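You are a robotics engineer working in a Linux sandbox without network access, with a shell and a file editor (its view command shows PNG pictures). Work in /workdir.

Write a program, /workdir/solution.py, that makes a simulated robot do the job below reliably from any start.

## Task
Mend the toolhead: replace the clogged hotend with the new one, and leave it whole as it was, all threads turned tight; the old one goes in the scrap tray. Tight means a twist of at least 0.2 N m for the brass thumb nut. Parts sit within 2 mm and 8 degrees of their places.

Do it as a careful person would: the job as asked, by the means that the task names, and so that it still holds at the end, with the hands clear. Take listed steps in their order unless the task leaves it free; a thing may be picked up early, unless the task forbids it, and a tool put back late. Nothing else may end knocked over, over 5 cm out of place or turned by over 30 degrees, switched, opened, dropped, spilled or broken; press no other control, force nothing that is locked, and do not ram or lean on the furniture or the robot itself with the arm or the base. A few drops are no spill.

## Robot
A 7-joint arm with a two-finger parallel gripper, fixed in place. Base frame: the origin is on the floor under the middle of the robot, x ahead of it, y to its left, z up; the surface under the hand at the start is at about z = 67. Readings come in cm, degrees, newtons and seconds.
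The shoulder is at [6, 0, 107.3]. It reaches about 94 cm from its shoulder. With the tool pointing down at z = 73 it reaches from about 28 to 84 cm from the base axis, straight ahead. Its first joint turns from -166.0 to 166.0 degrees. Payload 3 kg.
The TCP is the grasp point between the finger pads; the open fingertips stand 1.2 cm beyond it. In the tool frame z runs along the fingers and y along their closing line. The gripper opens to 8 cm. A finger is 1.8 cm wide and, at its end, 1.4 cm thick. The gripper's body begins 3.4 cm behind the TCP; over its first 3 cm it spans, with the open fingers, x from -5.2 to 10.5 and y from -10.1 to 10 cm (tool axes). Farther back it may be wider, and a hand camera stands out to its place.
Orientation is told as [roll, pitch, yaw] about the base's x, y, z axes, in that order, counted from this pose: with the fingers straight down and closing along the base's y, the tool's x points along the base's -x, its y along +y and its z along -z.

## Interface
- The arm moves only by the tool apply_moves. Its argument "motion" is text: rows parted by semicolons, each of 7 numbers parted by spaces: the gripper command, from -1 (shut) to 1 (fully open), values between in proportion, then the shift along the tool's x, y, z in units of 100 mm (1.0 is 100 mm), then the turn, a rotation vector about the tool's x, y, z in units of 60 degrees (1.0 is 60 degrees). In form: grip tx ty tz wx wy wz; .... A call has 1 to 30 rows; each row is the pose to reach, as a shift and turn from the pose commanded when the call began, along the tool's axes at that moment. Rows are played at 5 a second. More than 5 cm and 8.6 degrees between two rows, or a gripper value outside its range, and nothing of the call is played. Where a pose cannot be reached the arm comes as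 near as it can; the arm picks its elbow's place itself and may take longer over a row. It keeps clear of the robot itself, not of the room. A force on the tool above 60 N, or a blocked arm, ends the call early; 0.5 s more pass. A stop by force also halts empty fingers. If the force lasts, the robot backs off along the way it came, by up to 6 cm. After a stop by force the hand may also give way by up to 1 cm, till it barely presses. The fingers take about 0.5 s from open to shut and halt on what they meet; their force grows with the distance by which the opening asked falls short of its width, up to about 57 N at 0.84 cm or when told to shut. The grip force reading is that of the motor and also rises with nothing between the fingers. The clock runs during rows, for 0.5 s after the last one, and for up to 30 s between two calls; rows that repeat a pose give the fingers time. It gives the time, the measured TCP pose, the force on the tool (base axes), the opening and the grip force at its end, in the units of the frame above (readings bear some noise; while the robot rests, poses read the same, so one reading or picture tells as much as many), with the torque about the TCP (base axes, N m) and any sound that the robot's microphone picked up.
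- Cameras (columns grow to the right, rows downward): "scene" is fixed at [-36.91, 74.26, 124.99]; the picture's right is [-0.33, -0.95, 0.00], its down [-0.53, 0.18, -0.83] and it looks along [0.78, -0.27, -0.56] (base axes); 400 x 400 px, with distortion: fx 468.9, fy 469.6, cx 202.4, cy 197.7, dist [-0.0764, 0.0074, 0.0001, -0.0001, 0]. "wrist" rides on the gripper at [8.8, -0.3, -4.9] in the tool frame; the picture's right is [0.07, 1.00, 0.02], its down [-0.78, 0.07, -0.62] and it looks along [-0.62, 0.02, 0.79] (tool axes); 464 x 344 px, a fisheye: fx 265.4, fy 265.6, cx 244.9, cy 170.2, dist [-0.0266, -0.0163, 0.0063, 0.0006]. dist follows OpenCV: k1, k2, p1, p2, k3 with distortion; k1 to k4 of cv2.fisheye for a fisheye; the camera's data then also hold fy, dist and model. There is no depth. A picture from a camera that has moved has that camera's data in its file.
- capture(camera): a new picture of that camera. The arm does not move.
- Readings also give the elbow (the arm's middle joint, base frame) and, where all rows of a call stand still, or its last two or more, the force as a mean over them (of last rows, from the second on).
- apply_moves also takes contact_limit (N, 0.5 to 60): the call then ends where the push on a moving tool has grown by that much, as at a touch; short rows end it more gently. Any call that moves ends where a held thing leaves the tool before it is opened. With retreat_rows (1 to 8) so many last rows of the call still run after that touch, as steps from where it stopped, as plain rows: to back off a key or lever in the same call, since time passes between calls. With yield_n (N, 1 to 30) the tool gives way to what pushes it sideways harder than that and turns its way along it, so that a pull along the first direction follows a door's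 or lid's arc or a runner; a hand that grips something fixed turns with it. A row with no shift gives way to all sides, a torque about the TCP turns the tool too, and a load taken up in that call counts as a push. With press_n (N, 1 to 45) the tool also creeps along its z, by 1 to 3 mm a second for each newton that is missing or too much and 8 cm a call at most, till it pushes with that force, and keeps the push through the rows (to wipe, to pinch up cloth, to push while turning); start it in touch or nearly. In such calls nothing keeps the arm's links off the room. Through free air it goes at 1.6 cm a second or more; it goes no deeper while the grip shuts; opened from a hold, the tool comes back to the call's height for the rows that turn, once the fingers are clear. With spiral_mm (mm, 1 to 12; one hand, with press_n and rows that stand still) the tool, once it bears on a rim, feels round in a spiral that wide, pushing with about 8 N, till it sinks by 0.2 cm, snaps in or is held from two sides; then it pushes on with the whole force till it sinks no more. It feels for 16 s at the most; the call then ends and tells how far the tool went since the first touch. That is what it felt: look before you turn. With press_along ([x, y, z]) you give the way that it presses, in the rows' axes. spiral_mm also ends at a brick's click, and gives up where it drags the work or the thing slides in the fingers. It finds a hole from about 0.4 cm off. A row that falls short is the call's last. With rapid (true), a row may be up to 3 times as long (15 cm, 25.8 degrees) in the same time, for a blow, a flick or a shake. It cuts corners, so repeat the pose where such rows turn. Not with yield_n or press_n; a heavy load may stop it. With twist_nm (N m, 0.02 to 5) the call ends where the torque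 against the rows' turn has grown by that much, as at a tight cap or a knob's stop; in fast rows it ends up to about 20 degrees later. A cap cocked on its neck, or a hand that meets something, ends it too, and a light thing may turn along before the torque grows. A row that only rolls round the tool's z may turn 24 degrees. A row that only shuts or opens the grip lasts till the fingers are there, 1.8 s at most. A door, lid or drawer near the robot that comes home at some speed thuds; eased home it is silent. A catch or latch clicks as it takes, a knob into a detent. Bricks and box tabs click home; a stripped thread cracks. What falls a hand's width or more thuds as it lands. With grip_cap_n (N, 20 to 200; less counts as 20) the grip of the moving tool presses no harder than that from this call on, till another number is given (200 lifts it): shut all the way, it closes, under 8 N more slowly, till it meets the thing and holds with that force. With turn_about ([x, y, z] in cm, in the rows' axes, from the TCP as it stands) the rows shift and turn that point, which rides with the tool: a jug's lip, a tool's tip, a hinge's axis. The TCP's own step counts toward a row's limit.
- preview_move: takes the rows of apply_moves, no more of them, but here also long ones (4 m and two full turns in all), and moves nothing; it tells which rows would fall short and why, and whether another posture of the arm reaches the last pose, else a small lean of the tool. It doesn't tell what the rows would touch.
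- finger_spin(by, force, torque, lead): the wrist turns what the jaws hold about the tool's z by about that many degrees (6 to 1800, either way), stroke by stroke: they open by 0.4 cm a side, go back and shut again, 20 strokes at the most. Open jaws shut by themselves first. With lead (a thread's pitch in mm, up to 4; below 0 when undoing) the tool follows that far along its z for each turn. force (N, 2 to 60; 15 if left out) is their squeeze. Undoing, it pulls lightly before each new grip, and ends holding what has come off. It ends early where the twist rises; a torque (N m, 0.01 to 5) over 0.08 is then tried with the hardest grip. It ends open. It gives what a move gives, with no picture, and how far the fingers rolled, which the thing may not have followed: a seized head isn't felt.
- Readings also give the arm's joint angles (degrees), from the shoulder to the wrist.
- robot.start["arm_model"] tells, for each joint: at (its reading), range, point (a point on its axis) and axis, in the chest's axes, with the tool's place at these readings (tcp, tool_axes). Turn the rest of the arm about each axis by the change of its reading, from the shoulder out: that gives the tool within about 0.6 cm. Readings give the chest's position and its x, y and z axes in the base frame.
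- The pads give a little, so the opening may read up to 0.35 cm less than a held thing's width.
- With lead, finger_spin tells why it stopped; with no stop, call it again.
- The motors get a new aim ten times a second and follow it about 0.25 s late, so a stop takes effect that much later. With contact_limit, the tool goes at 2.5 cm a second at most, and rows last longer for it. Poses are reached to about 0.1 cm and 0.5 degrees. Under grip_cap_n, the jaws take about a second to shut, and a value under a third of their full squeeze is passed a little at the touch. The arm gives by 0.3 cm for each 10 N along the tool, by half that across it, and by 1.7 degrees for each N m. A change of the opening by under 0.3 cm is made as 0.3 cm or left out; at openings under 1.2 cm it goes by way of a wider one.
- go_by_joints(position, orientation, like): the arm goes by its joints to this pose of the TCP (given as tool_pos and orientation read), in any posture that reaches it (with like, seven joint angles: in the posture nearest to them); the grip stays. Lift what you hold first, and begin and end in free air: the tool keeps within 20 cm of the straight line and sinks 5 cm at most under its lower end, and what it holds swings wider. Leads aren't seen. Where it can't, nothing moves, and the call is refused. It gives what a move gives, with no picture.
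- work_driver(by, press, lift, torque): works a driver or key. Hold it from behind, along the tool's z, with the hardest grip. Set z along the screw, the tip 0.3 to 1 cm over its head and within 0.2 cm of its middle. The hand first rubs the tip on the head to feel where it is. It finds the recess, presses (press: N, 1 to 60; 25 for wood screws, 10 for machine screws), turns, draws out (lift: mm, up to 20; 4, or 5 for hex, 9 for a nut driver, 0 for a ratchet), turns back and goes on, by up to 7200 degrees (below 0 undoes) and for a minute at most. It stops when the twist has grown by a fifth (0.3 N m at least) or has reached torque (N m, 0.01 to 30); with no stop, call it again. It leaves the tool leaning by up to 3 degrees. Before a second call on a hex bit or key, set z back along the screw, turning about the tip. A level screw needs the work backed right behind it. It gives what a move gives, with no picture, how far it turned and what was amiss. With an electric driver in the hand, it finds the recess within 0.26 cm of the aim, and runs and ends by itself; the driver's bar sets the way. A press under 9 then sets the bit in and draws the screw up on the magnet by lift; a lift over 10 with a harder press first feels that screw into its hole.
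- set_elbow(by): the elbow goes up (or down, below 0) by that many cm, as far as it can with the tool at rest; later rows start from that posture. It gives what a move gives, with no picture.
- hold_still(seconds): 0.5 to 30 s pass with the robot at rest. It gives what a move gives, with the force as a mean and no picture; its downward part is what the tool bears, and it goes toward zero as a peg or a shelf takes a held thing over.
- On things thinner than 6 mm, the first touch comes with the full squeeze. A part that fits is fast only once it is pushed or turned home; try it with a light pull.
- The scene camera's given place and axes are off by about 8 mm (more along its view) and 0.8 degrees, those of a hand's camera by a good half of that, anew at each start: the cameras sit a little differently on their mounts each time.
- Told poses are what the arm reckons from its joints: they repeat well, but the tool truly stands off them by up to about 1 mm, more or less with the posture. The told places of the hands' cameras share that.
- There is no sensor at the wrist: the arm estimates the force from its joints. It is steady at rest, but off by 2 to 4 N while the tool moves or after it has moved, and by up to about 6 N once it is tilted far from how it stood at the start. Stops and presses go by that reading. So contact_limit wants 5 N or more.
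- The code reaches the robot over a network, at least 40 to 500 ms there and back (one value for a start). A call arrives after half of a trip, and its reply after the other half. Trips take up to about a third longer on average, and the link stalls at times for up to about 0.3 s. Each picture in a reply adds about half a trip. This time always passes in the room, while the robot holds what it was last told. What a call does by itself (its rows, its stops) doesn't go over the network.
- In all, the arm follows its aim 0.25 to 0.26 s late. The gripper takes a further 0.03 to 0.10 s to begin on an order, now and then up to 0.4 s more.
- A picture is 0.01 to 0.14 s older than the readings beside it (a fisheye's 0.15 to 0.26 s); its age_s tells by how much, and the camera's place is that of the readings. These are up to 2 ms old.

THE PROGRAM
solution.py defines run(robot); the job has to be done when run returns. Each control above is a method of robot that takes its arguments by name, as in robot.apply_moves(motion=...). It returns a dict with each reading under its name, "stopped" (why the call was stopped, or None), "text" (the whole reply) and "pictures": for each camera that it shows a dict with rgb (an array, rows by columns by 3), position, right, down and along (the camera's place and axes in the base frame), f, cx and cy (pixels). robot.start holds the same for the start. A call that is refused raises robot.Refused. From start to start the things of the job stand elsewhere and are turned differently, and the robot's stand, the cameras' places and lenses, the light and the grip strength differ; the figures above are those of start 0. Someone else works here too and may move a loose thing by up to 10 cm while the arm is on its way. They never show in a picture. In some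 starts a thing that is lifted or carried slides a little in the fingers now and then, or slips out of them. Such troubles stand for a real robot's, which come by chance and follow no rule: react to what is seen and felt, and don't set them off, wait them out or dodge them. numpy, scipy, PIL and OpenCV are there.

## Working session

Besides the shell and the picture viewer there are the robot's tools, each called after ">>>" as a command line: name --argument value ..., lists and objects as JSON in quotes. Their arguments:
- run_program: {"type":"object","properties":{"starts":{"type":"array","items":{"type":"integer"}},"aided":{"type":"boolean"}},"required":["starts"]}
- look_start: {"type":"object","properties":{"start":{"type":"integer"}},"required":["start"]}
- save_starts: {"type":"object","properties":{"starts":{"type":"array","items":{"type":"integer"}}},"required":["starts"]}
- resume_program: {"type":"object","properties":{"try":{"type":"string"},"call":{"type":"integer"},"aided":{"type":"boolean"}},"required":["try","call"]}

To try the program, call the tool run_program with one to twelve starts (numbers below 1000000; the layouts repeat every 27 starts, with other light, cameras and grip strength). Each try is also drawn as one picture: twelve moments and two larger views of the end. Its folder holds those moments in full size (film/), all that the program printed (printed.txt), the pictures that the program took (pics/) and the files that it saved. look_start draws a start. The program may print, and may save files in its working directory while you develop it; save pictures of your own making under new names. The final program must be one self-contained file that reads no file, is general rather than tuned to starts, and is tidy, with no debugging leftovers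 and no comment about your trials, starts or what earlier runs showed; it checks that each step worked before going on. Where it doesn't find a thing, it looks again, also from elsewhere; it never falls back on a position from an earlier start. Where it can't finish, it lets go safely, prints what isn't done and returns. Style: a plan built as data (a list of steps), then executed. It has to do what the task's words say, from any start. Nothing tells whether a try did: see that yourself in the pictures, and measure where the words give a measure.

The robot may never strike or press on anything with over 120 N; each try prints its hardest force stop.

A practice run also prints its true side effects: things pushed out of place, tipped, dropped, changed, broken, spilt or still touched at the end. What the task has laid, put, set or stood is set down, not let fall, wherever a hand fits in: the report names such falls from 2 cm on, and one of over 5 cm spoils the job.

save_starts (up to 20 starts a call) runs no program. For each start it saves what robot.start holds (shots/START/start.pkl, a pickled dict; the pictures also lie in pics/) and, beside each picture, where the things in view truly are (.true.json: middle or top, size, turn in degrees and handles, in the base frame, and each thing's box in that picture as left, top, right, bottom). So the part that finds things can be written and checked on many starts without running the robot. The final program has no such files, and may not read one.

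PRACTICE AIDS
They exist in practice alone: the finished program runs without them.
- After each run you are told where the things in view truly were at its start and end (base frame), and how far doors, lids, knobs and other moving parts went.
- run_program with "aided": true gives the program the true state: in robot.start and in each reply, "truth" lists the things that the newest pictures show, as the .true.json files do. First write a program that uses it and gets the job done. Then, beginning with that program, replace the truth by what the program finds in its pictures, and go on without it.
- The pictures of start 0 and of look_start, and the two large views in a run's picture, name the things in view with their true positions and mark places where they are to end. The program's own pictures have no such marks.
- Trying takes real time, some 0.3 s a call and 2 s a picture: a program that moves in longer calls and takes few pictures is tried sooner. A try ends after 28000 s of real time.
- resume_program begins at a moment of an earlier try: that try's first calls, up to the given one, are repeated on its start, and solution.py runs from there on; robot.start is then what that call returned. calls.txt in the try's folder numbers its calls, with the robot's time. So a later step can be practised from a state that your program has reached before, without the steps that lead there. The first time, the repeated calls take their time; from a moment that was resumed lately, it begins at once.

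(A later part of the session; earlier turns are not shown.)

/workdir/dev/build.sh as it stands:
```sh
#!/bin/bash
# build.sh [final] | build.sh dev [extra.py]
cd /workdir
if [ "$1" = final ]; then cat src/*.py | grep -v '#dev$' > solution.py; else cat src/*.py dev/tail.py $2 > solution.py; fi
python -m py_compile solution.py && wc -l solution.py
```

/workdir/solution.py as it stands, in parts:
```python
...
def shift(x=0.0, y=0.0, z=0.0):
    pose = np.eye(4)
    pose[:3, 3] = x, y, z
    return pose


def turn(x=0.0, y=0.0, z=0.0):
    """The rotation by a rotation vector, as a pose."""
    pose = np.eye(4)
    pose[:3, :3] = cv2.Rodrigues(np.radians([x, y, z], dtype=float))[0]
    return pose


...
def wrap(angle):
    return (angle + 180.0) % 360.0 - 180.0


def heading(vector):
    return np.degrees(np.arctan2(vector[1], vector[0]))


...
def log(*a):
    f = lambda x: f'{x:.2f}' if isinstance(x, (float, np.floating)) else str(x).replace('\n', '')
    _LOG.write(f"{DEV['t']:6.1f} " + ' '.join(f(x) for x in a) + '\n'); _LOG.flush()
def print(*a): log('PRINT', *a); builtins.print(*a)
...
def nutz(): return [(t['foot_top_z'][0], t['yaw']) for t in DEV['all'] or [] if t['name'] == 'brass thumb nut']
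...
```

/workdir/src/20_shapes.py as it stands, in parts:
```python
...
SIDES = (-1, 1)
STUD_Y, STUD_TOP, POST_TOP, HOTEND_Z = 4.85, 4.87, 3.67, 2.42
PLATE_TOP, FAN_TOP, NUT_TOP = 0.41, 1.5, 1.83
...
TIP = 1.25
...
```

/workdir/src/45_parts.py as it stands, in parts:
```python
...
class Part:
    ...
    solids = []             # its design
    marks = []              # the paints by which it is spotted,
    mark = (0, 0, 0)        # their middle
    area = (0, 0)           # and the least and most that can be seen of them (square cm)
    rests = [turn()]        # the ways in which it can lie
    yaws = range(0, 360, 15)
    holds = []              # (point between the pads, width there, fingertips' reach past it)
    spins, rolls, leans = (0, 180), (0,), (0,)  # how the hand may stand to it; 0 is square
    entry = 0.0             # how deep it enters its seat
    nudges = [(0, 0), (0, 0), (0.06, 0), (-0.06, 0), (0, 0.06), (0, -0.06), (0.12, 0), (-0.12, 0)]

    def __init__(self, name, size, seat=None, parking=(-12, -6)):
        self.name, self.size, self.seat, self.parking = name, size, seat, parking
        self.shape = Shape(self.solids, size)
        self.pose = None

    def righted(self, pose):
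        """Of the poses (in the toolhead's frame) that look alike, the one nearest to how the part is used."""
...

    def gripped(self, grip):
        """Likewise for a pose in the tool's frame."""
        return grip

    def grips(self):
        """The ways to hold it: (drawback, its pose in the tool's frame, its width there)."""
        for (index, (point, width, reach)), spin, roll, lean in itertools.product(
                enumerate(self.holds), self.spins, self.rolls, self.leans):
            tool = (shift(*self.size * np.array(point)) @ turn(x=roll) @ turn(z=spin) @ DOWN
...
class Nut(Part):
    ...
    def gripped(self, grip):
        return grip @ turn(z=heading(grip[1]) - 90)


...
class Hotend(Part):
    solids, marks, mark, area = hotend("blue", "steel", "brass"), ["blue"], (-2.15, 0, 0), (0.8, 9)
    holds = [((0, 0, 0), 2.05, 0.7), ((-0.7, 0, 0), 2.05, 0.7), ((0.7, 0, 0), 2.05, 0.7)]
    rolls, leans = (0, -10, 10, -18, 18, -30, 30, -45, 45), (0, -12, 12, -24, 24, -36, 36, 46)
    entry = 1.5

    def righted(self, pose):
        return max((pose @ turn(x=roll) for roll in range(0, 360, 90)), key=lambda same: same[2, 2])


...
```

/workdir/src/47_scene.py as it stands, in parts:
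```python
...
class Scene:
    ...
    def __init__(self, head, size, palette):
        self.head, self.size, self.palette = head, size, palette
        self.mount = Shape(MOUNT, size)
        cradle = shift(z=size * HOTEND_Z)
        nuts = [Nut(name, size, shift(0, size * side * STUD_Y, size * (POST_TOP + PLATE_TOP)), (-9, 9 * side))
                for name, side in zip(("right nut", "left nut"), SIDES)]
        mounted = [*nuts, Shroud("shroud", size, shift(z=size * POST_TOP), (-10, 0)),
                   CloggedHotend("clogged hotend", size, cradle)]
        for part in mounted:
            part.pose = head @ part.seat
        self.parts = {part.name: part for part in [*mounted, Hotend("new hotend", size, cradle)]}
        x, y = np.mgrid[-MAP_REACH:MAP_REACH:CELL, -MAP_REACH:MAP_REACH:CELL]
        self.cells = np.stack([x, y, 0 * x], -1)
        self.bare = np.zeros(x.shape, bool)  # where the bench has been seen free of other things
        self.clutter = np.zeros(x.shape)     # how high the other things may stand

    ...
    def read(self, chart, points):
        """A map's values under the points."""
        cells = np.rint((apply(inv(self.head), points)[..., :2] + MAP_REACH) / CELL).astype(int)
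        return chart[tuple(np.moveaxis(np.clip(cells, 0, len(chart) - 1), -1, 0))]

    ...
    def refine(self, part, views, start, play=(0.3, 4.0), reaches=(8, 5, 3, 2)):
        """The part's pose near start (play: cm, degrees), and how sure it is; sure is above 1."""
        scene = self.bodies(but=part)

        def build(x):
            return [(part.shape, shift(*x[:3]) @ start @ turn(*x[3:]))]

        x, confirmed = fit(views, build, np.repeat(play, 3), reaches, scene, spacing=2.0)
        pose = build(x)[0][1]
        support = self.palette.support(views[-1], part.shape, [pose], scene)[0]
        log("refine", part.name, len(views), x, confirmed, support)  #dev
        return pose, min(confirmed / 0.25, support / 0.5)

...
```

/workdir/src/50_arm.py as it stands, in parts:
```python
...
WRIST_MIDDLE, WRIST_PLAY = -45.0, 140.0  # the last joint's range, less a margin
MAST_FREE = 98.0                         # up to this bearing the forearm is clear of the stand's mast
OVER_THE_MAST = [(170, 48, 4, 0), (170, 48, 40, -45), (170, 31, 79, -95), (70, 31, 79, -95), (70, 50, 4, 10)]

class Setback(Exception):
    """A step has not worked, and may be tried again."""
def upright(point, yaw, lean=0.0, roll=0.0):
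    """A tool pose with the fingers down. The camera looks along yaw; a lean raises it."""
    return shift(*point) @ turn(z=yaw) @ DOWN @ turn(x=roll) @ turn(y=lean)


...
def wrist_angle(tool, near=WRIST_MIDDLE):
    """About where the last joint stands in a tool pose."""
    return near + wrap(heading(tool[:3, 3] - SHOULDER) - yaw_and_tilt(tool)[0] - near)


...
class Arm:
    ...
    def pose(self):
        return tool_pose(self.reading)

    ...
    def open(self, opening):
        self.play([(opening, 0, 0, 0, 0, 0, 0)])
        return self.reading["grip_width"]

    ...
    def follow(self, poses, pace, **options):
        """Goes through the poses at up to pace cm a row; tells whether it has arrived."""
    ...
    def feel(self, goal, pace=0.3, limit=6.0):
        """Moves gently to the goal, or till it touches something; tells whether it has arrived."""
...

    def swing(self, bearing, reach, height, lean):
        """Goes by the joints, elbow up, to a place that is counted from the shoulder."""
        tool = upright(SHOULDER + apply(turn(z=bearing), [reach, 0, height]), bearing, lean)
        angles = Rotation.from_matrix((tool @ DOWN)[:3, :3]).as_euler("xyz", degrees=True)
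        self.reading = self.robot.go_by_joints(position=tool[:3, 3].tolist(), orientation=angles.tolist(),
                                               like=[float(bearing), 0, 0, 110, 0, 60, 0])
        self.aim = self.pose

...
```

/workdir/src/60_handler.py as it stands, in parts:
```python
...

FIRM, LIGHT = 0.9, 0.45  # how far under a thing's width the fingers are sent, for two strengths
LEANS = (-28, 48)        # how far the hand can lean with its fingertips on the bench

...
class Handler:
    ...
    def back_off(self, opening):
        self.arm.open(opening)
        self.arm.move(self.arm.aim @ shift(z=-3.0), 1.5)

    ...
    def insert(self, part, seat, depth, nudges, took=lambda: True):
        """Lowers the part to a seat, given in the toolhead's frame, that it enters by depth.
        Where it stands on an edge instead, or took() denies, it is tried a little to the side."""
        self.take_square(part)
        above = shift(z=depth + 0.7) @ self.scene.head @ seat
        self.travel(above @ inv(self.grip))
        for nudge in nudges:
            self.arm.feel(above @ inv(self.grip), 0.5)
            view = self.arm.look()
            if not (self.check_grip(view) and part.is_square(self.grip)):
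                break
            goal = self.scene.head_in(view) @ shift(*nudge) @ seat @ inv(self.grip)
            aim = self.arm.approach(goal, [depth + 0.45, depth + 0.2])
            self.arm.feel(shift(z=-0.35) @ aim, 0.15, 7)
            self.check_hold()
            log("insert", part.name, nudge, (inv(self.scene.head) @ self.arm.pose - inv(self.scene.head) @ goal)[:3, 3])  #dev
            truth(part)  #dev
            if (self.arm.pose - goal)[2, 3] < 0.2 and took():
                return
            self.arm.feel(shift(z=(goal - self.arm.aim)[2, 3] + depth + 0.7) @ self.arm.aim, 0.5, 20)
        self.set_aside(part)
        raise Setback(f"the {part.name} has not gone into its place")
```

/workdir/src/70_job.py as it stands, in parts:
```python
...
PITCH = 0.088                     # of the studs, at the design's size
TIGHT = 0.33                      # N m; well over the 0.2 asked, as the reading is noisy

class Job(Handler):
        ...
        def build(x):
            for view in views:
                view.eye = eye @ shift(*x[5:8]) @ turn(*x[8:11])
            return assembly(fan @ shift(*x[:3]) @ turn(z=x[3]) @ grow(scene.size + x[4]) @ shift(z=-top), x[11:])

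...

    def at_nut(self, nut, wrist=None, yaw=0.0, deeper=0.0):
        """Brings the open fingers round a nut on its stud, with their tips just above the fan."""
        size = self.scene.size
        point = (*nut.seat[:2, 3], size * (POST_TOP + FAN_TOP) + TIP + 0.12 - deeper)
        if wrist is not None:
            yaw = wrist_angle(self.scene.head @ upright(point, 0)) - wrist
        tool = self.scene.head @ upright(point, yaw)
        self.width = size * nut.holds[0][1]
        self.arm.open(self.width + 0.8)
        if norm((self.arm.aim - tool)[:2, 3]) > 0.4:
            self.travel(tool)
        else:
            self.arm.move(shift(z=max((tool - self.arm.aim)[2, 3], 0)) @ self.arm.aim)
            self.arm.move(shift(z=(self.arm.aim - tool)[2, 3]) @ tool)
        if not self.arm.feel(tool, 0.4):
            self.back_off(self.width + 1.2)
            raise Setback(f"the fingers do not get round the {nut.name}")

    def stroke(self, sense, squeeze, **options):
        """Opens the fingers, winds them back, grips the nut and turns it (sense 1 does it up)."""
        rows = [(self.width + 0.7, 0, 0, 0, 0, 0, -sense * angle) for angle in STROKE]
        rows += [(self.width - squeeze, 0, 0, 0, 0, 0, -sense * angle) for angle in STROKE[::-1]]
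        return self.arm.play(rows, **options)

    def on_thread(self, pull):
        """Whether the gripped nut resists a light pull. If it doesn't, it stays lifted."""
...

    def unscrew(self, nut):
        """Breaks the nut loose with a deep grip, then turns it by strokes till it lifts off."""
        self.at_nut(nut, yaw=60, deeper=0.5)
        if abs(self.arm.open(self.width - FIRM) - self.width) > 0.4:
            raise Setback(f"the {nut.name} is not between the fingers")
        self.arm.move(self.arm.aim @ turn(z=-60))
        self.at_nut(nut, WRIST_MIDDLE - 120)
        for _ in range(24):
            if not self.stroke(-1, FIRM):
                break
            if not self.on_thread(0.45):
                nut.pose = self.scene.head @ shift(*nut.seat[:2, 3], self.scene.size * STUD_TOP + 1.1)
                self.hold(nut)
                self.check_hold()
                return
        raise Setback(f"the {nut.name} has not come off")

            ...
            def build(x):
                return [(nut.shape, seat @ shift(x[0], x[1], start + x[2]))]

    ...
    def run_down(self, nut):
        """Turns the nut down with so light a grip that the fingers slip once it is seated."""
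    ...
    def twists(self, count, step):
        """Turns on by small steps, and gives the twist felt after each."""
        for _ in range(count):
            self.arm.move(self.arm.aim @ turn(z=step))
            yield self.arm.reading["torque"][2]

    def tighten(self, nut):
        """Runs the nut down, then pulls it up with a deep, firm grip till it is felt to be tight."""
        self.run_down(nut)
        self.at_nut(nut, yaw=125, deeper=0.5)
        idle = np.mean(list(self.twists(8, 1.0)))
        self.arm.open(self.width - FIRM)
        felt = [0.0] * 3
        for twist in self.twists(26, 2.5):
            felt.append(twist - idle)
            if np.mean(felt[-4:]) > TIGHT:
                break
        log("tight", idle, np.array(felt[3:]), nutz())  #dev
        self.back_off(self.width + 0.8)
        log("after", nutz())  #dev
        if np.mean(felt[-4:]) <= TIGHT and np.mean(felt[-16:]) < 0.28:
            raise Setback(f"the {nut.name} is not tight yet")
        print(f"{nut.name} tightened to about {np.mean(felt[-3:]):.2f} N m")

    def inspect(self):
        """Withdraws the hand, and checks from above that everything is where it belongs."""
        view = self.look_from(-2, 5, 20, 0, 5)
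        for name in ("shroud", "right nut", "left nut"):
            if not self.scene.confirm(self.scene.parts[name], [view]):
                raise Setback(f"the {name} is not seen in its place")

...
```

```bash
cd /workdir && python - <<'E'
import re
def sub(f,a,b,n=1):
    s=open(f).read(); assert s.count(a)>=1,(f,a); open(f,'w').write(s.replace(a,b) if n==0 else s.replace(a,b,n))
sub('src/20_shapes.py','STUD_Y, STUD_TOP, POST_TOP, HOTEND_Z = 4.85, 4.87, 3.67, 2.42','STUD_Y, STUD_TOP, POST_TOP = 4.85, 4.87, 3.67\nCRADLE = np.array([-0.05, 0.0, 2.45])')
sub('src/47_scene.py','cradle = shift(z=size * HOTEND_Z)','cradle = shift(*size * CRADLE)')
sub('src/47_scene.py','''        pose = build(x)[0][1]
        support =''','''        pose = part.settled(build(x)[0][1])
        support =''')
sub('src/45_parts.py','''    def gripped(self, grip):
        """Likewise for a pose in the tool's frame."""
        return grip
''','''    def gripped(self, grip):
        """Likewise for a pose in the tool's frame."""
        return grip

    def settled(self, pose):
        """A measured pose, rid of a slight tilt in which the part would not stay."""
        return pose
''')
sub('src/45_parts.py','''    entry = 0.0             # how deep it enters its seat
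''','''    entry = 0.0             # how deep it enters its seat,
    sway = 0.0              # and how far it is wiggled to find the way in
''')
sub('src/45_parts.py','''    entry = 1.5

    def righted(self, pose):
        return max((pose @ turn(x=roll) for roll in range(0, 360, 90)), key=lambda same: same[2, 2])
''','''    entry, sway = 1.2, 0.16
    nudges = [(0, 0), (0, 0), (-0.12, 0), (0.12, 0), (0, 0.1), (0, -0.1)]

    def righted(self, pose):
        return max((pose @ turn(x=roll) for roll in range(0, 360, 90)), key=lambda same: same[2, 2])

    def settled(self, pose):
        roll = wrap(4 * heading(pose[2, 2:0:-1])) / 4
        return pose @ turn(x=-roll) if abs(roll) < 12 else pose
''')
sub('src/50_arm.py',', (70, 31, 79, -95), (70, 50, 4, 10)]',', (70, 31, 79, -95)]')
sub('src/50_arm.py','''    def swing(self, bearing''','''    def wiggle(self, goal, sway):
        """Sinks slowly to the goal, swaying along the tool's x, or till it meets something."""
        rise = (self.aim - goal)[2, 3]
        self.follow([shift(z=rise * (1 - row / 28)) @ goal @ shift(x=sway * np.sin(row * np.pi / 4))
                     for row in range(1, 29)], 1.0, contact_limit=7)

    def swing(self, bearing''')
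sub('src/60_handler.py','''            self.arm.feel(shift(z=-0.35) @ aim, 0.15, 7)
''','''            if part.sway:
                self.arm.wiggle(shift(z=depth - 0.55) @ aim, part.sway)
            self.arm.feel(shift(z=-0.35) @ aim, 0.15, 7)
''')
sub('src/60_handler.py','[2, 3] < 0.2 and took()','[2, 3] < 0.35 and took()')
sub('src/60_handler.py','''FIRM, LIGHT = 0.9, 0.45  # how far under a thing's width the fingers are sent, for two strengths
LEANS = (-28, 48)        # how far''','''HARD, FIRM, LIGHT = 8.0, 0.9, 0.45  # how far under a thing's width the fingers are sent
LEANS = (-28, 48)                   # how far''')
s=open('src/70_job.py').read()
a=s.index('    def at_nut'); b=s.index('        self.width = size * nut')
s=s[:a]+'''    def at_nut(self, nut, wrist):
        """Brings the open fingers round a nut on its stud, with their tips just above the fan."""
        size = self.scene.size
        point = (*nut.seat[:2, 3], size * (POST_TOP + FAN_TOP) + TIP + 0.12)
        tool = self.scene.head @ upright(point, wrist_angle(self.scene.head @ upright(point, 0)) - wrist)
'''+s[b:]
a=s.index('    def unscrew'); b=s.index('            if not self.on_thread(0.45)')
s=s[:a]+'''    def unscrew(self, nut):
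        """Turns the nut by strokes till it lifts off."""
        self.at_nut(nut, WRIST_MIDDLE - 120)
        for _ in range(24):
            if not self.stroke(-1, HARD):
                break
            if abs(self.arm.reading["grip_width"] - self.width) > 0.5:
                raise Setback(f"the {nut.name} is not between the fingers")
'''+s[b:]
a=s.index('    def tighten'); b=s.index('    def inspect')
s=s[:a]+'''    def tighten(self, nut):
        """Runs the nut down, then turns on with the hardest grip till it is felt to be tight.
        The pads ride over the knurls at last, so it is the peak of the twist that counts."""
        self.run_down(nut)
        self.at_nut(nut, WRIST_MIDDLE)
        idle = np.mean(list(self.twists(8, 3.0)))
        self.arm.open(0.0)
        felt, peak = [0.0, 0.0], 0.0
        for twist in self.twists(24, 3.0):
            felt.append(twist - idle)
            peak = max(peak, np.mean(felt[-3:]))
            if peak > 2 * TIGHT:
                break
        log("tight", idle, peak, np.array(felt[2:]), nutz())  #dev
        self.back_off(self.width + 0.8)
        log("after", nutz())  #dev
        if peak < TIGHT:
            raise Setback(f"the {nut.name} is not tight yet")
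        print(f"The {nut.name} is tightened to about {peak:.2f} N m.")

'''+s[b:]
s=s.replace('TIGHT = 0.33 ','TIGHT = 0.28 ')
open('src/70_job.py','w').write(s)
E
dev/build.sh dev && python - <<'E'
import os; os.chdir('/tmp')
exec(open('/workdir/solution.py').read())
h=Hotend('h',1.0)
for r in (5,-8,95,20,-176): 
    p=turn(z=40)@turn(y=3)@turn(x=r); q=h.settled(p); print(r, np.round(Rotation.from_matrix(q[:3,:3]).as_euler('xyz',degrees=True),1))
E
```

```text
1470 solution.py
5 [ 0.  3. 40.]
-8 [ 0.  3. 40.]
95 [90.  3. 40.]
20 [20.  3. 40.]
-176 [180.   3.  40.]
```

>>> run_program --starts '[1,2,3,4,6,7,9,11,17,22,24,26]' --aided true

```text
start 1: the program ran to its end; ended at 748 s after 449 calls; force stops 0; side effects: none; picture: runs/029_start1/film.png
truly, at the start (base frame, cm): new hotend middle [11.9, 51.4, 69.1], turned -130.0 degrees; fan shroud middle [25.8, 59.7, 72.5], turned -47.0 degrees; brass thumb nut middle [22.5, 63.2, 73.1], turned -47.0 degrees; brass thumb nut middle [29.1, 56.1, 73.1], turned 71.0 degrees; clogged hotend middle [25.8, 59.6, 70.5], turned -47.0 degrees; scrap tray top [13.7, 69.7, 68.4], turned -48.0 degrees; red t-shirt middle [62.8, 23.2, 68.3], its own corners (two of the hem, then the upper outer ends) [[58.4, -1.1, 68.2], [38.3, 20.2, 68.3], [54.6, 46.2, 68.3], [85.3, 13.6, 68.3]], the middle of its top edge [75.5, 35.2, 68.2], 100% lying open
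truly, at the end (base frame, cm): new hotend middle [25.8, 59.7, 70.5], turned -47.0 degrees; fan shroud middle [25.8, 59.7, 72.5], turned -47.0 degrees; brass thumb nut middle [22.5, 63.2, 73.1], turned 173.0 degrees; brass thumb nut middle [29.1, 56.1, 73.1], turned 90.0 degrees; clogged hotend middle [13.5, 69.5, 69.5], turned -30.0 degrees; scrap tray top [13.7, 69.7, 68.4], turned -48.0 degrees; scrap tray middle [13.7, 69.7, 69.4], turned -48.0 degrees; toolhead leaflet middle [42.2, 74.2, 81.5], turned -54.0 degrees; levelling wheel middle [5.2, 77.4, 68.8], turned -27.0 degrees; levelling wheel middle [11.5, 83.7, 68.8], turned -65.0 degrees; linear bearing middle [-4.3, 73.8, 69.2], turned -2.0 degrees; linear bearing middle [-4.1, 78.2, 69.2], turned -2.0 degrees; levelling wheel middle [1.0, 84.9, 68.8], turned 8.0 degrees; bearing rest middle [-8.1, 76.2, 68.4], turned -2.0 degrees; linear bearing middle [-12.1, 74.1, 69.2], turned -2.0 degrees; linear bearing middle [-11.9, 78.5, 69.2], turned -2.0 degrees
fit the new hotend: the new hotend is no longer where it was
fit the new hotend: the new hotend is no longer where it was
The right nut is tightened to about 0.48 N m.
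The left nut is tightened to about 0.49 N m.
The toolhead is mended.

start 2: the program ran to its end; ended at 314 s after 223 calls; force stops 0; side effects: none; picture: runs/029_start2/film.png
truly, at the start (base frame, cm): new hotend middle [29.7, 66.5, 68.3], turned -89.0 degrees; fan shroud middle [19.0, 72.9, 71.6], turned -43.0 degrees; brass thumb nut middle [15.6, 76.1, 72.2], turned 177.0 degrees; brass thumb nut middle [22.5, 69.6, 72.2], turned 91.0 degrees; clogged hotend middle [19.0, 72.8, 69.7], turned -43.0 degrees; scrap tray top [8.7, 83.3, 67.6], turned -40.0 degrees
truly, at the end (base frame, cm): new hotend middle [29.7, 66.5, 68.3], turned -89.0 degrees; fan shroud middle [19.0, 72.9, 71.6], turned -43.0 degrees; brass thumb nut middle [15.6, 76.1, 72.2], turned 177.0 degrees; brass thumb nut middle [22.5, 69.6, 72.2], turned 91.0 degrees; clogged hotend middle [19.0, 72.8, 69.7], turned -43.0 degrees; scrap tray top [8.7, 83.3, 67.6], turned -40.0 degrees; folded blue t-shirt middle [78.5, 11.5, 70.2], turned -42.0 degrees; folded blue t-shirt middle [78.5, 12.3, 68.2], turned -44.0 degrees
find the toolhead: the toolhead is nowhere to be seen
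find the toolhead: the toolhead is nowhere to be seen
find the toolhead: the toolhead is nowhere to be seen
find the toolhead: the toolhead is nowhere to be seen
find the toolhead: the toolhead is nowhere to be seen
find the toolhead: the toolhead is nowhere to be seen
Not done: find the toolhead; measure the toolhead; look over the bench; unscrew the right nut; set the right nut aside; unscrew the left nut; set the left nut aside; take off the shroud; put the clogged hotend in the scrap tray; fit the new hotend; put the shroud back; start the right nut; tighten the right nut; start the left nut; tighten the left nut; check the finished toolhead

start 3: the program ran to its end; ended at 762 s after 431 calls; force stops 1, the hardest at 85 N; side effects: none; picture: runs/029_start3/film.png
truly, at the start (base frame, cm): new hotend middle [5.3, 55.1, 74.3], turned -72.0 degrees; fan shroud middle [17.9, 67.4, 77.9], turned -42.0 degrees; brass thumb nut middle [14.0, 70.9, 78.7], turned 139.0 degrees; brass thumb nut middle [21.9, 63.8, 78.8], turned -3.0 degrees; clogged hotend middle [17.9, 67.3, 75.8], turned -42.0 degrees; scrap tray top [4.0, 78.1, 73.5], turned -41.0 degrees; red t-shirt middle [64.2, 28.5, 73.4], its own corners (two of the hem, then the upper outer ends) [[61.6, 2.4, 73.3], [38.4, 23.2, 73.4], [53.4, 52.3, 73.4], [88.9, 20.5, 73.4]], the middle of its top edge [76.6, 42.4, 73.3], 100% lying open
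truly, at the end (base frame, cm): new hotend middle [17.9, 67.3, 75.8], turned -42.0 degrees; fan shroud middle [18.0, 67.4, 77.9], turned -42.0 degrees; brass thumb nut middle [14.0, 70.9, 78.6], turned -137.0 degrees; brass thumb nut middle [21.9, 63.8, 78.6], turned -51.0 degrees; clogged hotend middle [4.2, 77.9, 74.7], turned -45.0 degrees; scrap tray top [4.0, 78.2, 73.5], turned -41.0 degrees; scrap tray middle [4.0, 78.2, 74.5], turned -41.0 degrees; toolhead leaflet middle [27.8, 97.9, 86.3], turned -40.0 degrees; linear bearing middle [-14.3, 82.5, 74.3], turned -40.0 degrees; levelling wheel middle [-9.6, 89.9, 74.0], turned -67.0 degrees; linear bearing middle [-17.4, 78.7, 74.3], turned -40.0 degrees; bearing rest middle [-19.1, 83.3, 73.5], turned -40.0 degrees; levelling wheel middle [-8.1, 100.3, 74.0], turned -47.0 degrees; linear bearing middle [-20.8, 87.9, 74.3], turned -40.0 degrees; linear bearing middle [-23.9, 84.1, 74.3], turned -40.0 degrees
fit the new hotend: the new hotend has slipped out of the fingers
fit the new hotend: the fingers have not got hold of the new hotend
The right nut is tightened to about 0.74 N m.
The left nut is tightened to about 0.59 N m.
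The toolhead is mended.

start 4: the program ran to its end; ended at 311 s after 186 calls; force stops 0; side effects: none; picture: runs/029_start4/film.png
truly, at the start (base frame, cm): new hotend middle [26.3, 76.5, 71.1], turned 75.0 degrees; fan shroud middle [21.6, 70.5, 74.3], turned -41.0 degrees; brass thumb nut middle [18.0, 73.7, 75.0], turned 125.0 degrees; brass thumb nut middle [25.2, 67.4, 75.1], turned 125.0 degrees; clogged hotend middle [21.6, 70.5, 72.4], turned -41.0 degrees; scrap tray top [11.3, 79.5, 70.4], turned -42.0 degrees; linear bearing middle [-11.3, 83.2, 71.1], turned -60.0 degrees
truly, at the end (base frame, cm): new hotend middle [26.3, 76.5, 71.1], turned 75.0 degrees; fan shroud middle [11.8, 59.2, 70.8], turned -41.0 degrees; brass thumb nut middle [8.4, 69.0, 70.9], turned 36.0 degrees; brass thumb nut middle [22.5, 57.9, 70.9], turned 176.0 degrees; clogged hotend middle [11.2, 79.4, 71.4], turned -41.0 degrees; scrap tray top [11.3, 79.5, 70.4], turned -42.0 degrees; toolhead leaflet middle [41.6, 88.7, 83.0], turned -59.0 degrees; scrap tray middle [11.3, 79.5, 71.3], turned -42.0 degrees; levelling wheel middle [-1.3, 90.2, 70.8], turned -64.0 degrees; levelling wheel middle [4.0, 102.0, 70.8], turned -55.0 degrees; linear bearing middle [-7.3, 85.5, 71.1], turned -60.0 degrees; levelling wheel middle [-5.0, 97.4, 70.8], turned -79.0 degrees; linear bearing middle [-11.3, 83.2, 71.1], turned -60.0 degrees; bearing rest middle [-11.4, 87.9, 70.3], turned -60.0 degrees
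fit the new hotend: there is no room for the fingers at the new hotend
fit the new hotend: there is no room for the fingers at the new hotend
fit the new hotend: there is no room for the fingers at the new hotend
fit the new hotend: there is no room for the fingers at the new hotend
fit the new hotend: there is no room for the fingers at the new hotend
fit the new hotend: there is no room for the fingers at the new hotend
Not done: fit the new hotend; put the shroud back; start the right nut; tighten the right nut; start the left nut; tighten the left nut; check the finished toolhead

start 6: the program ran to its end; ended at 864 s after 459 calls; force stops 0; side effects: none; picture: runs/029_start6/film.png
truly, at the start (base frame, cm): new hotend middle [43.4, 44.5, 68.2], turned 3.0 degrees; fan shroud middle [19.9, 56.2, 71.3], turned -50.0 degrees; brass thumb nut middle [17.1, 59.7, 71.9], turned -21.0 degrees; brass thumb nut middle [22.8, 52.8, 71.8], turned -50.0 degrees; clogged hotend middle [19.9, 56.2, 69.4], turned -50.0 degrees; scrap tray top [8.0, 68.2, 67.5], turned -32.0 degrees; scrap tray middle [8.0, 68.2, 68.4], turned -32.0 degrees
truly, at the end (base frame, cm): new hotend middle [19.9, 56.2, 69.4], turned -50.0 degrees; fan shroud middle [20.0, 56.3, 71.3], turned -50.0 degrees; brass thumb nut middle [17.1, 59.7, 71.8], turned 32.0 degrees; brass thumb nut middle [22.8, 52.8, 71.8], turned -67.0 degrees; clogged hotend middle [7.9, 68.0, 68.5], turned -50.0 degrees; scrap tray top [8.0, 68.2, 67.5], turned -32.0 degrees; scrap tray middle [8.0, 68.2, 68.4], turned -32.0 degrees; levelling wheel middle [6.5, 81.6, 68.0], turned -65.0 degrees; levelling wheel middle [-0.3, 77.7, 68.0], turned -48.0 degrees; linear bearing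 middle [-10.6, 68.7, 68.2], turned -81.0 degrees; toolhead leaflet middle [41.4, 79.1, 80.5], turned -36.0 degrees; levelling wheel middle [-4.2, 83.3, 68.0], turned -25.0 degrees; levelling wheel middle [1.5, 86.9, 68.0], turned -84.0 degrees; linear bearing middle [-14.9, 68.1, 68.2], turned -81.0 degrees; bearing rest middle [-13.3, 72.1, 67.5], turned -81.0 degrees; linear bearing middle [-11.8, 76.1, 68.2], turned -81.0 degrees
put the clogged hotend in the scrap tray: there is no room for the fingers at the clogged hotend
put the clogged hotend in the scrap tray: there is no room for the fingers at the clogged hotend
put the clogged hotend in the scrap tray: there is no room for the fingers at the clogged hotend
put the clogged hotend in the scrap tray: there is no room for the fingers at the clogged hotend
put the shroud back: the shroud is no longer where it was
The right nut is tightened to about 0.28 N m.
The left nut is tightened to about 0.46 N m.
The toolhead is mended.

start 7: the program ran to its end; ended at 585 s after 350 calls; force stops 0; side effects: none; picture: runs/029_start7/film.png
truly, at the start (base frame, cm): new hotend middle [12.9, 39.4, 68.8], turned -73.0 degrees; fan shroud middle [15.5, 54.1, 71.9], turned -42.0 degrees; brass thumb nut middle [12.1, 57.1, 72.6], turned -69.0 degrees; brass thumb nut middle [18.8, 51.1, 72.5], turned 113.0 degrees; clogged hotend middle [15.4, 54.1, 70.1], turned -42.0 degrees; scrap tray top [4.8, 63.7, 68.2], turned -25.0 degrees; scrap tray middle [4.8, 63.7, 69.1], turned -25.0 degrees; linear bearing middle [-16.3, 63.3, 68.8], turned -42.0 degrees; linear bearing middle [-13.4, 66.5, 68.8], turned -42.0 degrees; levelling wheel middle [-8.5, 70.7, 68.5], turned -50.0 degrees
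truly, at the end (base frame, cm): new hotend middle [15.4, 54.1, 70.1], turned -42.0 degrees; fan shroud middle [15.4, 54.1, 71.9], turned -42.0 degrees; brass thumb nut middle [12.1, 57.1, 72.5], turned -48.0 degrees; brass thumb nut middle [18.8, 51.1, 72.5], turned 45.0 degrees; clogged hotend middle [4.7, 63.5, 69.2], turned -40.0 degrees; scrap tray top [4.8, 63.8, 68.2], turned -25.0 degrees; scrap tray middle [4.8, 63.8, 69.1], turned -25.0 degrees; toolhead leaflet middle [36.1, 66.0, 79.3], turned -28.0 degrees; levelling wheel middle [-8.5, 70.7, 68.5], turned -50.0 degrees; levelling wheel middle [-3.9, 75.8, 68.5], turned -35.0 degrees; linear bearing middle [-13.4, 66.5, 68.8], turned -42.0 degrees; linear bearing middle [-16.3, 63.3, 68.8], turned -42.0 degrees; bearing rest middle [-17.7, 67.5, 68.1], turned -42.0 degrees; levelling wheel middle [-11.3, 78.8, 68.5], turned -90.0 degrees; linear bearing middle [-19.1, 71.7, 68.8], turned -42.0 degrees; linear bearing middle [-22.0, 68.5, 68.8], turned -42.0 degrees
The right nut is tightened to about 0.58 N m.
The left nut is tightened to about 0.59 N m.
The toolhead is mended.

start 9: the program ran to its end; ended at 758 s after 428 calls; force stops 0; side effects: none; picture: runs/029_start9/film.png
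truly, at the start (base frame, cm): new hotend middle [33.7, 54.7, 77.5], turned 139.0 degrees; fan shroud middle [10.8, 62.0, 81.1], turned -41.0 degrees; brass thumb nut middle [6.8, 65.5, 81.7], turned -41.0 degrees; brass thumb nut middle [14.8, 58.6, 81.7], turned -41.0 degrees; clogged hotend middle [10.8, 62.0, 78.9], turned -41.0 degrees; scrap tray top [-0.9, 76.8, 76.7], turned -33.0 degrees; scrap tray middle [-0.9, 76.8, 77.7], turned -33.0 degrees
truly, at the end (base frame, cm): new hotend middle [10.8, 62.0, 78.9], turned -41.0 degrees; fan shroud middle [10.8, 62.1, 81.1], turned -41.0 degrees; brass thumb nut middle [6.8, 65.5, 81.7], turned -30.0 degrees; brass thumb nut middle [14.8, 58.6, 81.7], turned -8.0 degrees; clogged hotend middle [-0.9, 77.0, 77.9], turned -40.0 degrees; scrap tray top [-0.9, 76.8, 76.7], turned -33.0 degrees; scrap tray middle [-0.9, 76.8, 77.7], turned -33.0 degrees; toolhead leaflet middle [34.0, 83.0, 90.8], turned -44.0 degrees; levelling wheel middle [-15.3, 85.2, 77.1], turned -64.0 degrees; levelling wheel middle [-7.9, 93.6, 77.1], turned -47.0 degrees; linear bearing middle [-29.1, 77.0, 77.4], turned -19.0 degrees; linear bearing middle [-27.4, 82.0, 77.4], turned -19.0 degrees
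The right nut is tightened to about 0.51 N m.
The left nut is tightened to about 0.49 N m.
The toolhead is mended.

start 11: the program ran to its end; ended at 697 s after 433 calls; force stops 0; side effects: none; picture: runs/029_start11/film.png
truly, at the start (base frame, cm): new hotend middle [39.2, 52.4, 65.4], turned 97.0 degrees; fan shroud middle [27.2, 51.5, 68.5], turned -50.0 degrees; brass thumb nut middle [24.3, 54.9, 69.2], turned 140.0 degrees; brass thumb nut middle [30.1, 48.1, 69.0], turned -50.0 degrees; clogged hotend middle [27.2, 51.5, 66.7], turned -50.0 degrees; scrap tray top [20.4, 63.8, 64.8], turned -51.0 degrees; linear bearing middle [-2.5, 61.6, 65.4], turned -47.0 degrees; linear bearing middle [0.5, 64.4, 65.4], turned -47.0 degrees; bearing rest middle [-3.4, 65.5, 64.7], turned -47.0 degrees; scrap tray middle [20.4, 63.8, 65.8], turned -51.0 degrees; linear bearing middle [-7.2, 66.6, 65.4], turned -47.0 degrees; linear bearing middle [-4.2, 69.4, 65.4], turned -47.0 degrees; levelling wheel middle [11.6, 74.3, 65.2], turned -3.0 degrees
truly, at the end (base frame, cm): new hotend middle [27.1, 51.5, 66.7], turned -50.0 degrees; fan shroud middle [27.3, 51.5, 68.5], turned -50.0 degrees; brass thumb nut middle [24.3, 54.9, 69.0], turned 66.0 degrees; brass thumb nut middle [30.1, 48.1, 69.0], turned -6.0 degrees; clogged hotend middle [20.4, 63.6, 65.8], turned -50.0 degrees; scrap tray top [20.4, 63.8, 64.8], turned -51.0 degrees; scrap tray middle [20.4, 63.8, 65.8], turned -51.0 degrees; toolhead leaflet middle [44.3, 71.3, 77.2], turned -59.0 degrees; levelling wheel middle [11.6, 74.3, 65.2], turned -3.0 degrees; linear bearing middle [0.5, 64.4, 65.4], turned -47.0 degrees; linear bearing middle [-2.5, 61.6, 65.4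], turned -47.0 degrees; levelling wheel middle [17.3, 82.1, 65.2], turned -58.0 degrees; bearing rest middle [-3.4, 65.5, 64.7], turned -47.0 degrees; linear bearing middle [-4.2, 69.4, 65.4], turned -47.0 degrees; linear bearing middle [-7.2, 66.6, 65.4], turned -47.0 degrees; levelling wheel middle [3.6, 80.6, 65.2], turned -44.0 degrees
The right nut is tightened to about 0.35 N m.
The left nut is tightened to about 0.41 N m.
The toolhead is mended.

start 17: the program ran to its end; ended at 424 s after 205 calls; force stops 5, the hardest at 82 N; side effects: ph base is still touched; picture: runs/029_start17/film.png
truly, at the start (base frame, cm): new hotend middle [25.4, 66.1, 79.4], turned -47.0 degrees; fan shroud middle [17.2, 58.8, 82.8], turned -46.0 degrees; brass thumb nut middle [13.7, 62.4, 83.5], turned -46.0 degrees; brass thumb nut middle [20.8, 55.2, 83.6], turned 59.0 degrees; clogged hotend middle [17.2, 58.7, 80.8], turned -46.0 degrees; scrap tray top [2.8, 71.0, 78.6], turned -64.0 degrees
truly, at the end (base frame, cm): new hotend middle [17.2, 58.7, 80.8], turned -45.0 degrees; fan shroud middle [8.7, 50.4, 79.0], turned -46.0 degrees; brass thumb nut middle [3.9, 59.8, 79.2], turned 108.0 degrees; brass thumb nut middle [18.0, 45.5, 79.2], turned 92.0 degrees; clogged hotend middle [2.6, 70.8, 79.8], turned -40.0 degrees; scrap tray top [2.8, 71.0, 78.7], turned -64.0 degrees; scrap tray middle [2.8, 71.0, 79.7], turned -64.0 degrees; toolhead leaflet middle [28.3, 86.0, 93.5], turned -43.0 degrees; levelling wheel middle [0.1, 85.8, 79.1], turned 7.0 degrees; levelling wheel middle [-7.6, 80.8, 79.1], turned -92.0 degrees; levelling wheel middle [-13.2, 88.3, 79.1], turned -20.0 degrees; linear bearing middle [-22.9, 77.0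, 79.4], turned -81.0 degrees
fit the new hotend: the arm has not got where it was sent
fit the new hotend: the arm has not got where it was sent
fit the new hotend: the arm has not got where it was sent
fit the new hotend: the arm has not got where it was sent
fit the new hotend: the arm has not got where it was sent
fit the new hotend: the arm has not got where it was sent
Not done: fit the new hotend; put the shroud back; start the right nut; tighten the right nut; start the left nut; tighten the left nut; check the finished toolhead

start 22: the program ran to its end; ended at 672 s after 388 calls; force stops 0; side effects: none; picture: runs/029_start22/film.png
truly, at the start (base frame, cm): new hotend middle [21.1, 56.1, 75.0], turned 43.0 degrees; fan shroud middle [20.1, 70.2, 78.6], turned -46.0 degrees; brass thumb nut middle [16.4, 74.0, 79.3], turned -46.0 degrees; brass thumb nut middle [23.8, 66.4, 79.4], turned -96.0 degrees; clogged hotend middle [20.1, 70.1, 76.5], turned -46.0 degrees; scrap tray top [6.4, 83.2, 74.2], turned -33.0 degrees
truly, at the end (base frame, cm): new hotend middle [20.1, 70.2, 76.5], turned -46.0 degrees; fan shroud middle [20.1, 70.3, 78.6], turned -46.0 degrees; brass thumb nut middle [16.4, 74.0, 79.3], turned -17.0 degrees; brass thumb nut middle [23.8, 66.4, 79.3], turned 56.0 degrees; clogged hotend middle [5.9, 83.5, 75.4], turned -46.0 degrees; scrap tray top [6.3, 83.2, 74.2], turned -33.0 degrees; scrap tray middle [6.3, 83.2, 75.2], turned -33.0 degrees; toolhead leaflet middle [40.3, 86.5, 88.3], turned -26.0 degrees; levelling wheel middle [-5.3, 93.7, 74.8], turned -9.0 degrees; linear bearing middle [-15.0, 90.3, 75.1], turned -39.0 degrees; levelling wheel middle [2.1, 105.1, 74.8], turned -70.0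 degrees; linear bearing middle [-17.9, 86.9, 75.1], turned -39.0 degrees; levelling wheel middle [-13.1, 100.5, 74.8], turned -96.0 degrees; bearing rest middle [-19.5, 91.1, 74.2], turned -39.0 degrees
The right nut is tightened to about 0.44 N m.
The left nut is tightened to about 0.56 N m.
The toolhead is mended.

start 24: the program ran to its end; ended at 757 s after 381 calls; force stops 0; side effects: none; picture: runs/029_start24/film.png
truly, at the start (base frame, cm): new hotend middle [39.8, 60.0, 76.5], turned 114.0 degrees; fan shroud middle [23.1, 66.3, 80.0], turned -47.0 degrees; brass thumb nut middle [19.6, 70.0, 80.7], turned -47.0 degrees; brass thumb nut middle [26.6, 62.6, 80.7], turned -47.0 degrees; clogged hotend middle [23.0, 66.3, 78.0], turned -47.0 degrees; scrap tray top [16.1, 81.1, 75.8], turned 139.0 degrees
truly, at the end (base frame, cm): new hotend middle [23.0, 66.2, 78.0], turned -46.0 degrees; fan shroud middle [23.0, 66.4, 80.0], turned -48.0 degrees; brass thumb nut middle [19.6, 70.0, 80.7], turned 39.0 degrees; brass thumb nut middle [26.6, 62.6, 80.7], turned 51.0 degrees; clogged hotend middle [16.2, 81.1, 77.0], turned -54.0 degrees; scrap tray top [16.1, 81.3, 75.8], turned 139.0 degrees; scrap tray middle [16.1, 81.3, 76.9], turned 139.0 degrees; toolhead leaflet middle [40.2, 84.9, 90.2], turned -48.0 degrees; levelling wheel middle [2.1, 88.7, 76.3], turned -85.0 degrees; levelling wheel middle [8.5, 94.7, 76.3], turned -45.0 degrees; linear bearing middle [-7.8, 81.9, 76.7], turned -30.0 degrees; linear bearing middle [-10.3, 77.5, 76.7], turned -30.0 degrees; levelling wheel middle [-2.7, 95.1, 76.3], turned -14.0 degrees; bearing rest middle [-13.0, 81.9, 75.8], turned -30.0 degrees; linear bearing middle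 [-15.6, 86.4, 76.7], turned -30.0 degrees; linear bearing middle [-18.1, 81.9, 76.7], turned -30.0 degrees
The right nut is tightened to about 0.59 N m.
The left nut is tightened to about 0.58 N m.
The toolhead is mended.

start 26: the program ran to its end; ended at 368 s after 203 calls; force stops 0; side effects: none; picture: runs/029_start26/film.png
truly, at the start (base frame, cm): new hotend middle [45.2, 51.4, 78.1], turned 34.0 degrees; fan shroud middle [33.1, 64.9, 81.7], turned -50.0 degrees; brass thumb nut middle [29.7, 69.0, 82.5], turned -144.0 degrees; brass thumb nut middle [36.5, 60.9, 82.4], turned 55.0 degrees; clogged hotend middle [33.0, 64.9, 79.6], turned -50.0 degrees; scrap tray top [22.9, 80.0, 77.3], turned -63.0 degrees
truly, at the end (base frame, cm): new hotend middle [45.2, 51.4, 78.1], turned 34.0 degrees; fan shroud middle [21.6, 55.4, 77.7], turned -50.0 degrees; brass thumb nut middle [19.7, 65.6, 77.9], turned 143.0 degrees; brass thumb nut middle [31.1, 51.6, 77.9], turned 114.0 degrees; clogged hotend middle [33.0, 64.9, 79.6], turned -50.0 degrees; scrap tray top [22.9, 80.0, 77.3], turned -63.0 degrees; scrap tray middle [22.9, 80.0, 78.3], turned -63.0 degrees; toolhead leaflet middle [52.4, 80.1, 91.2], turned -57.0 degrees; levelling wheel middle [14.7, 88.1, 77.7], turned -82.0 degrees; linear bearing middle [5.3, 84.7, 78.0], turned -26.0 degrees; levelling wheel middle [18.9, 96.6, 77.7], turned -49.0 degrees; bearing rest middle [0.3, 84.4, 77.3], turned -26.0 degrees; levelling wheel middle [10.7, 98.6, 77.7], turned -61.0 degrees
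put the clogged hotend in the scrap tray: there is no room for the fingers at the clogged hotend
put the clogged hotend in the scrap tray: there is no room for the fingers at the clogged hotend
put the clogged hotend in the scrap tray: there is no room for the fingers at the clogged hotend
put the clogged hotend in the scrap tray: there is no room for the fingers at the clogged hotend
put the clogged hotend in the scrap tray: there is no room for the fingers at the clogged hotend
put the clogged hotend in the scrap tray: the clogged hotend is no longer where it was
Not done: put the clogged hotend in the scrap tray; fit the new hotend; put the shroud back; start the right nut; tighten the right nut; start the left nut; tighten the left nut; check the finished toolhead
```

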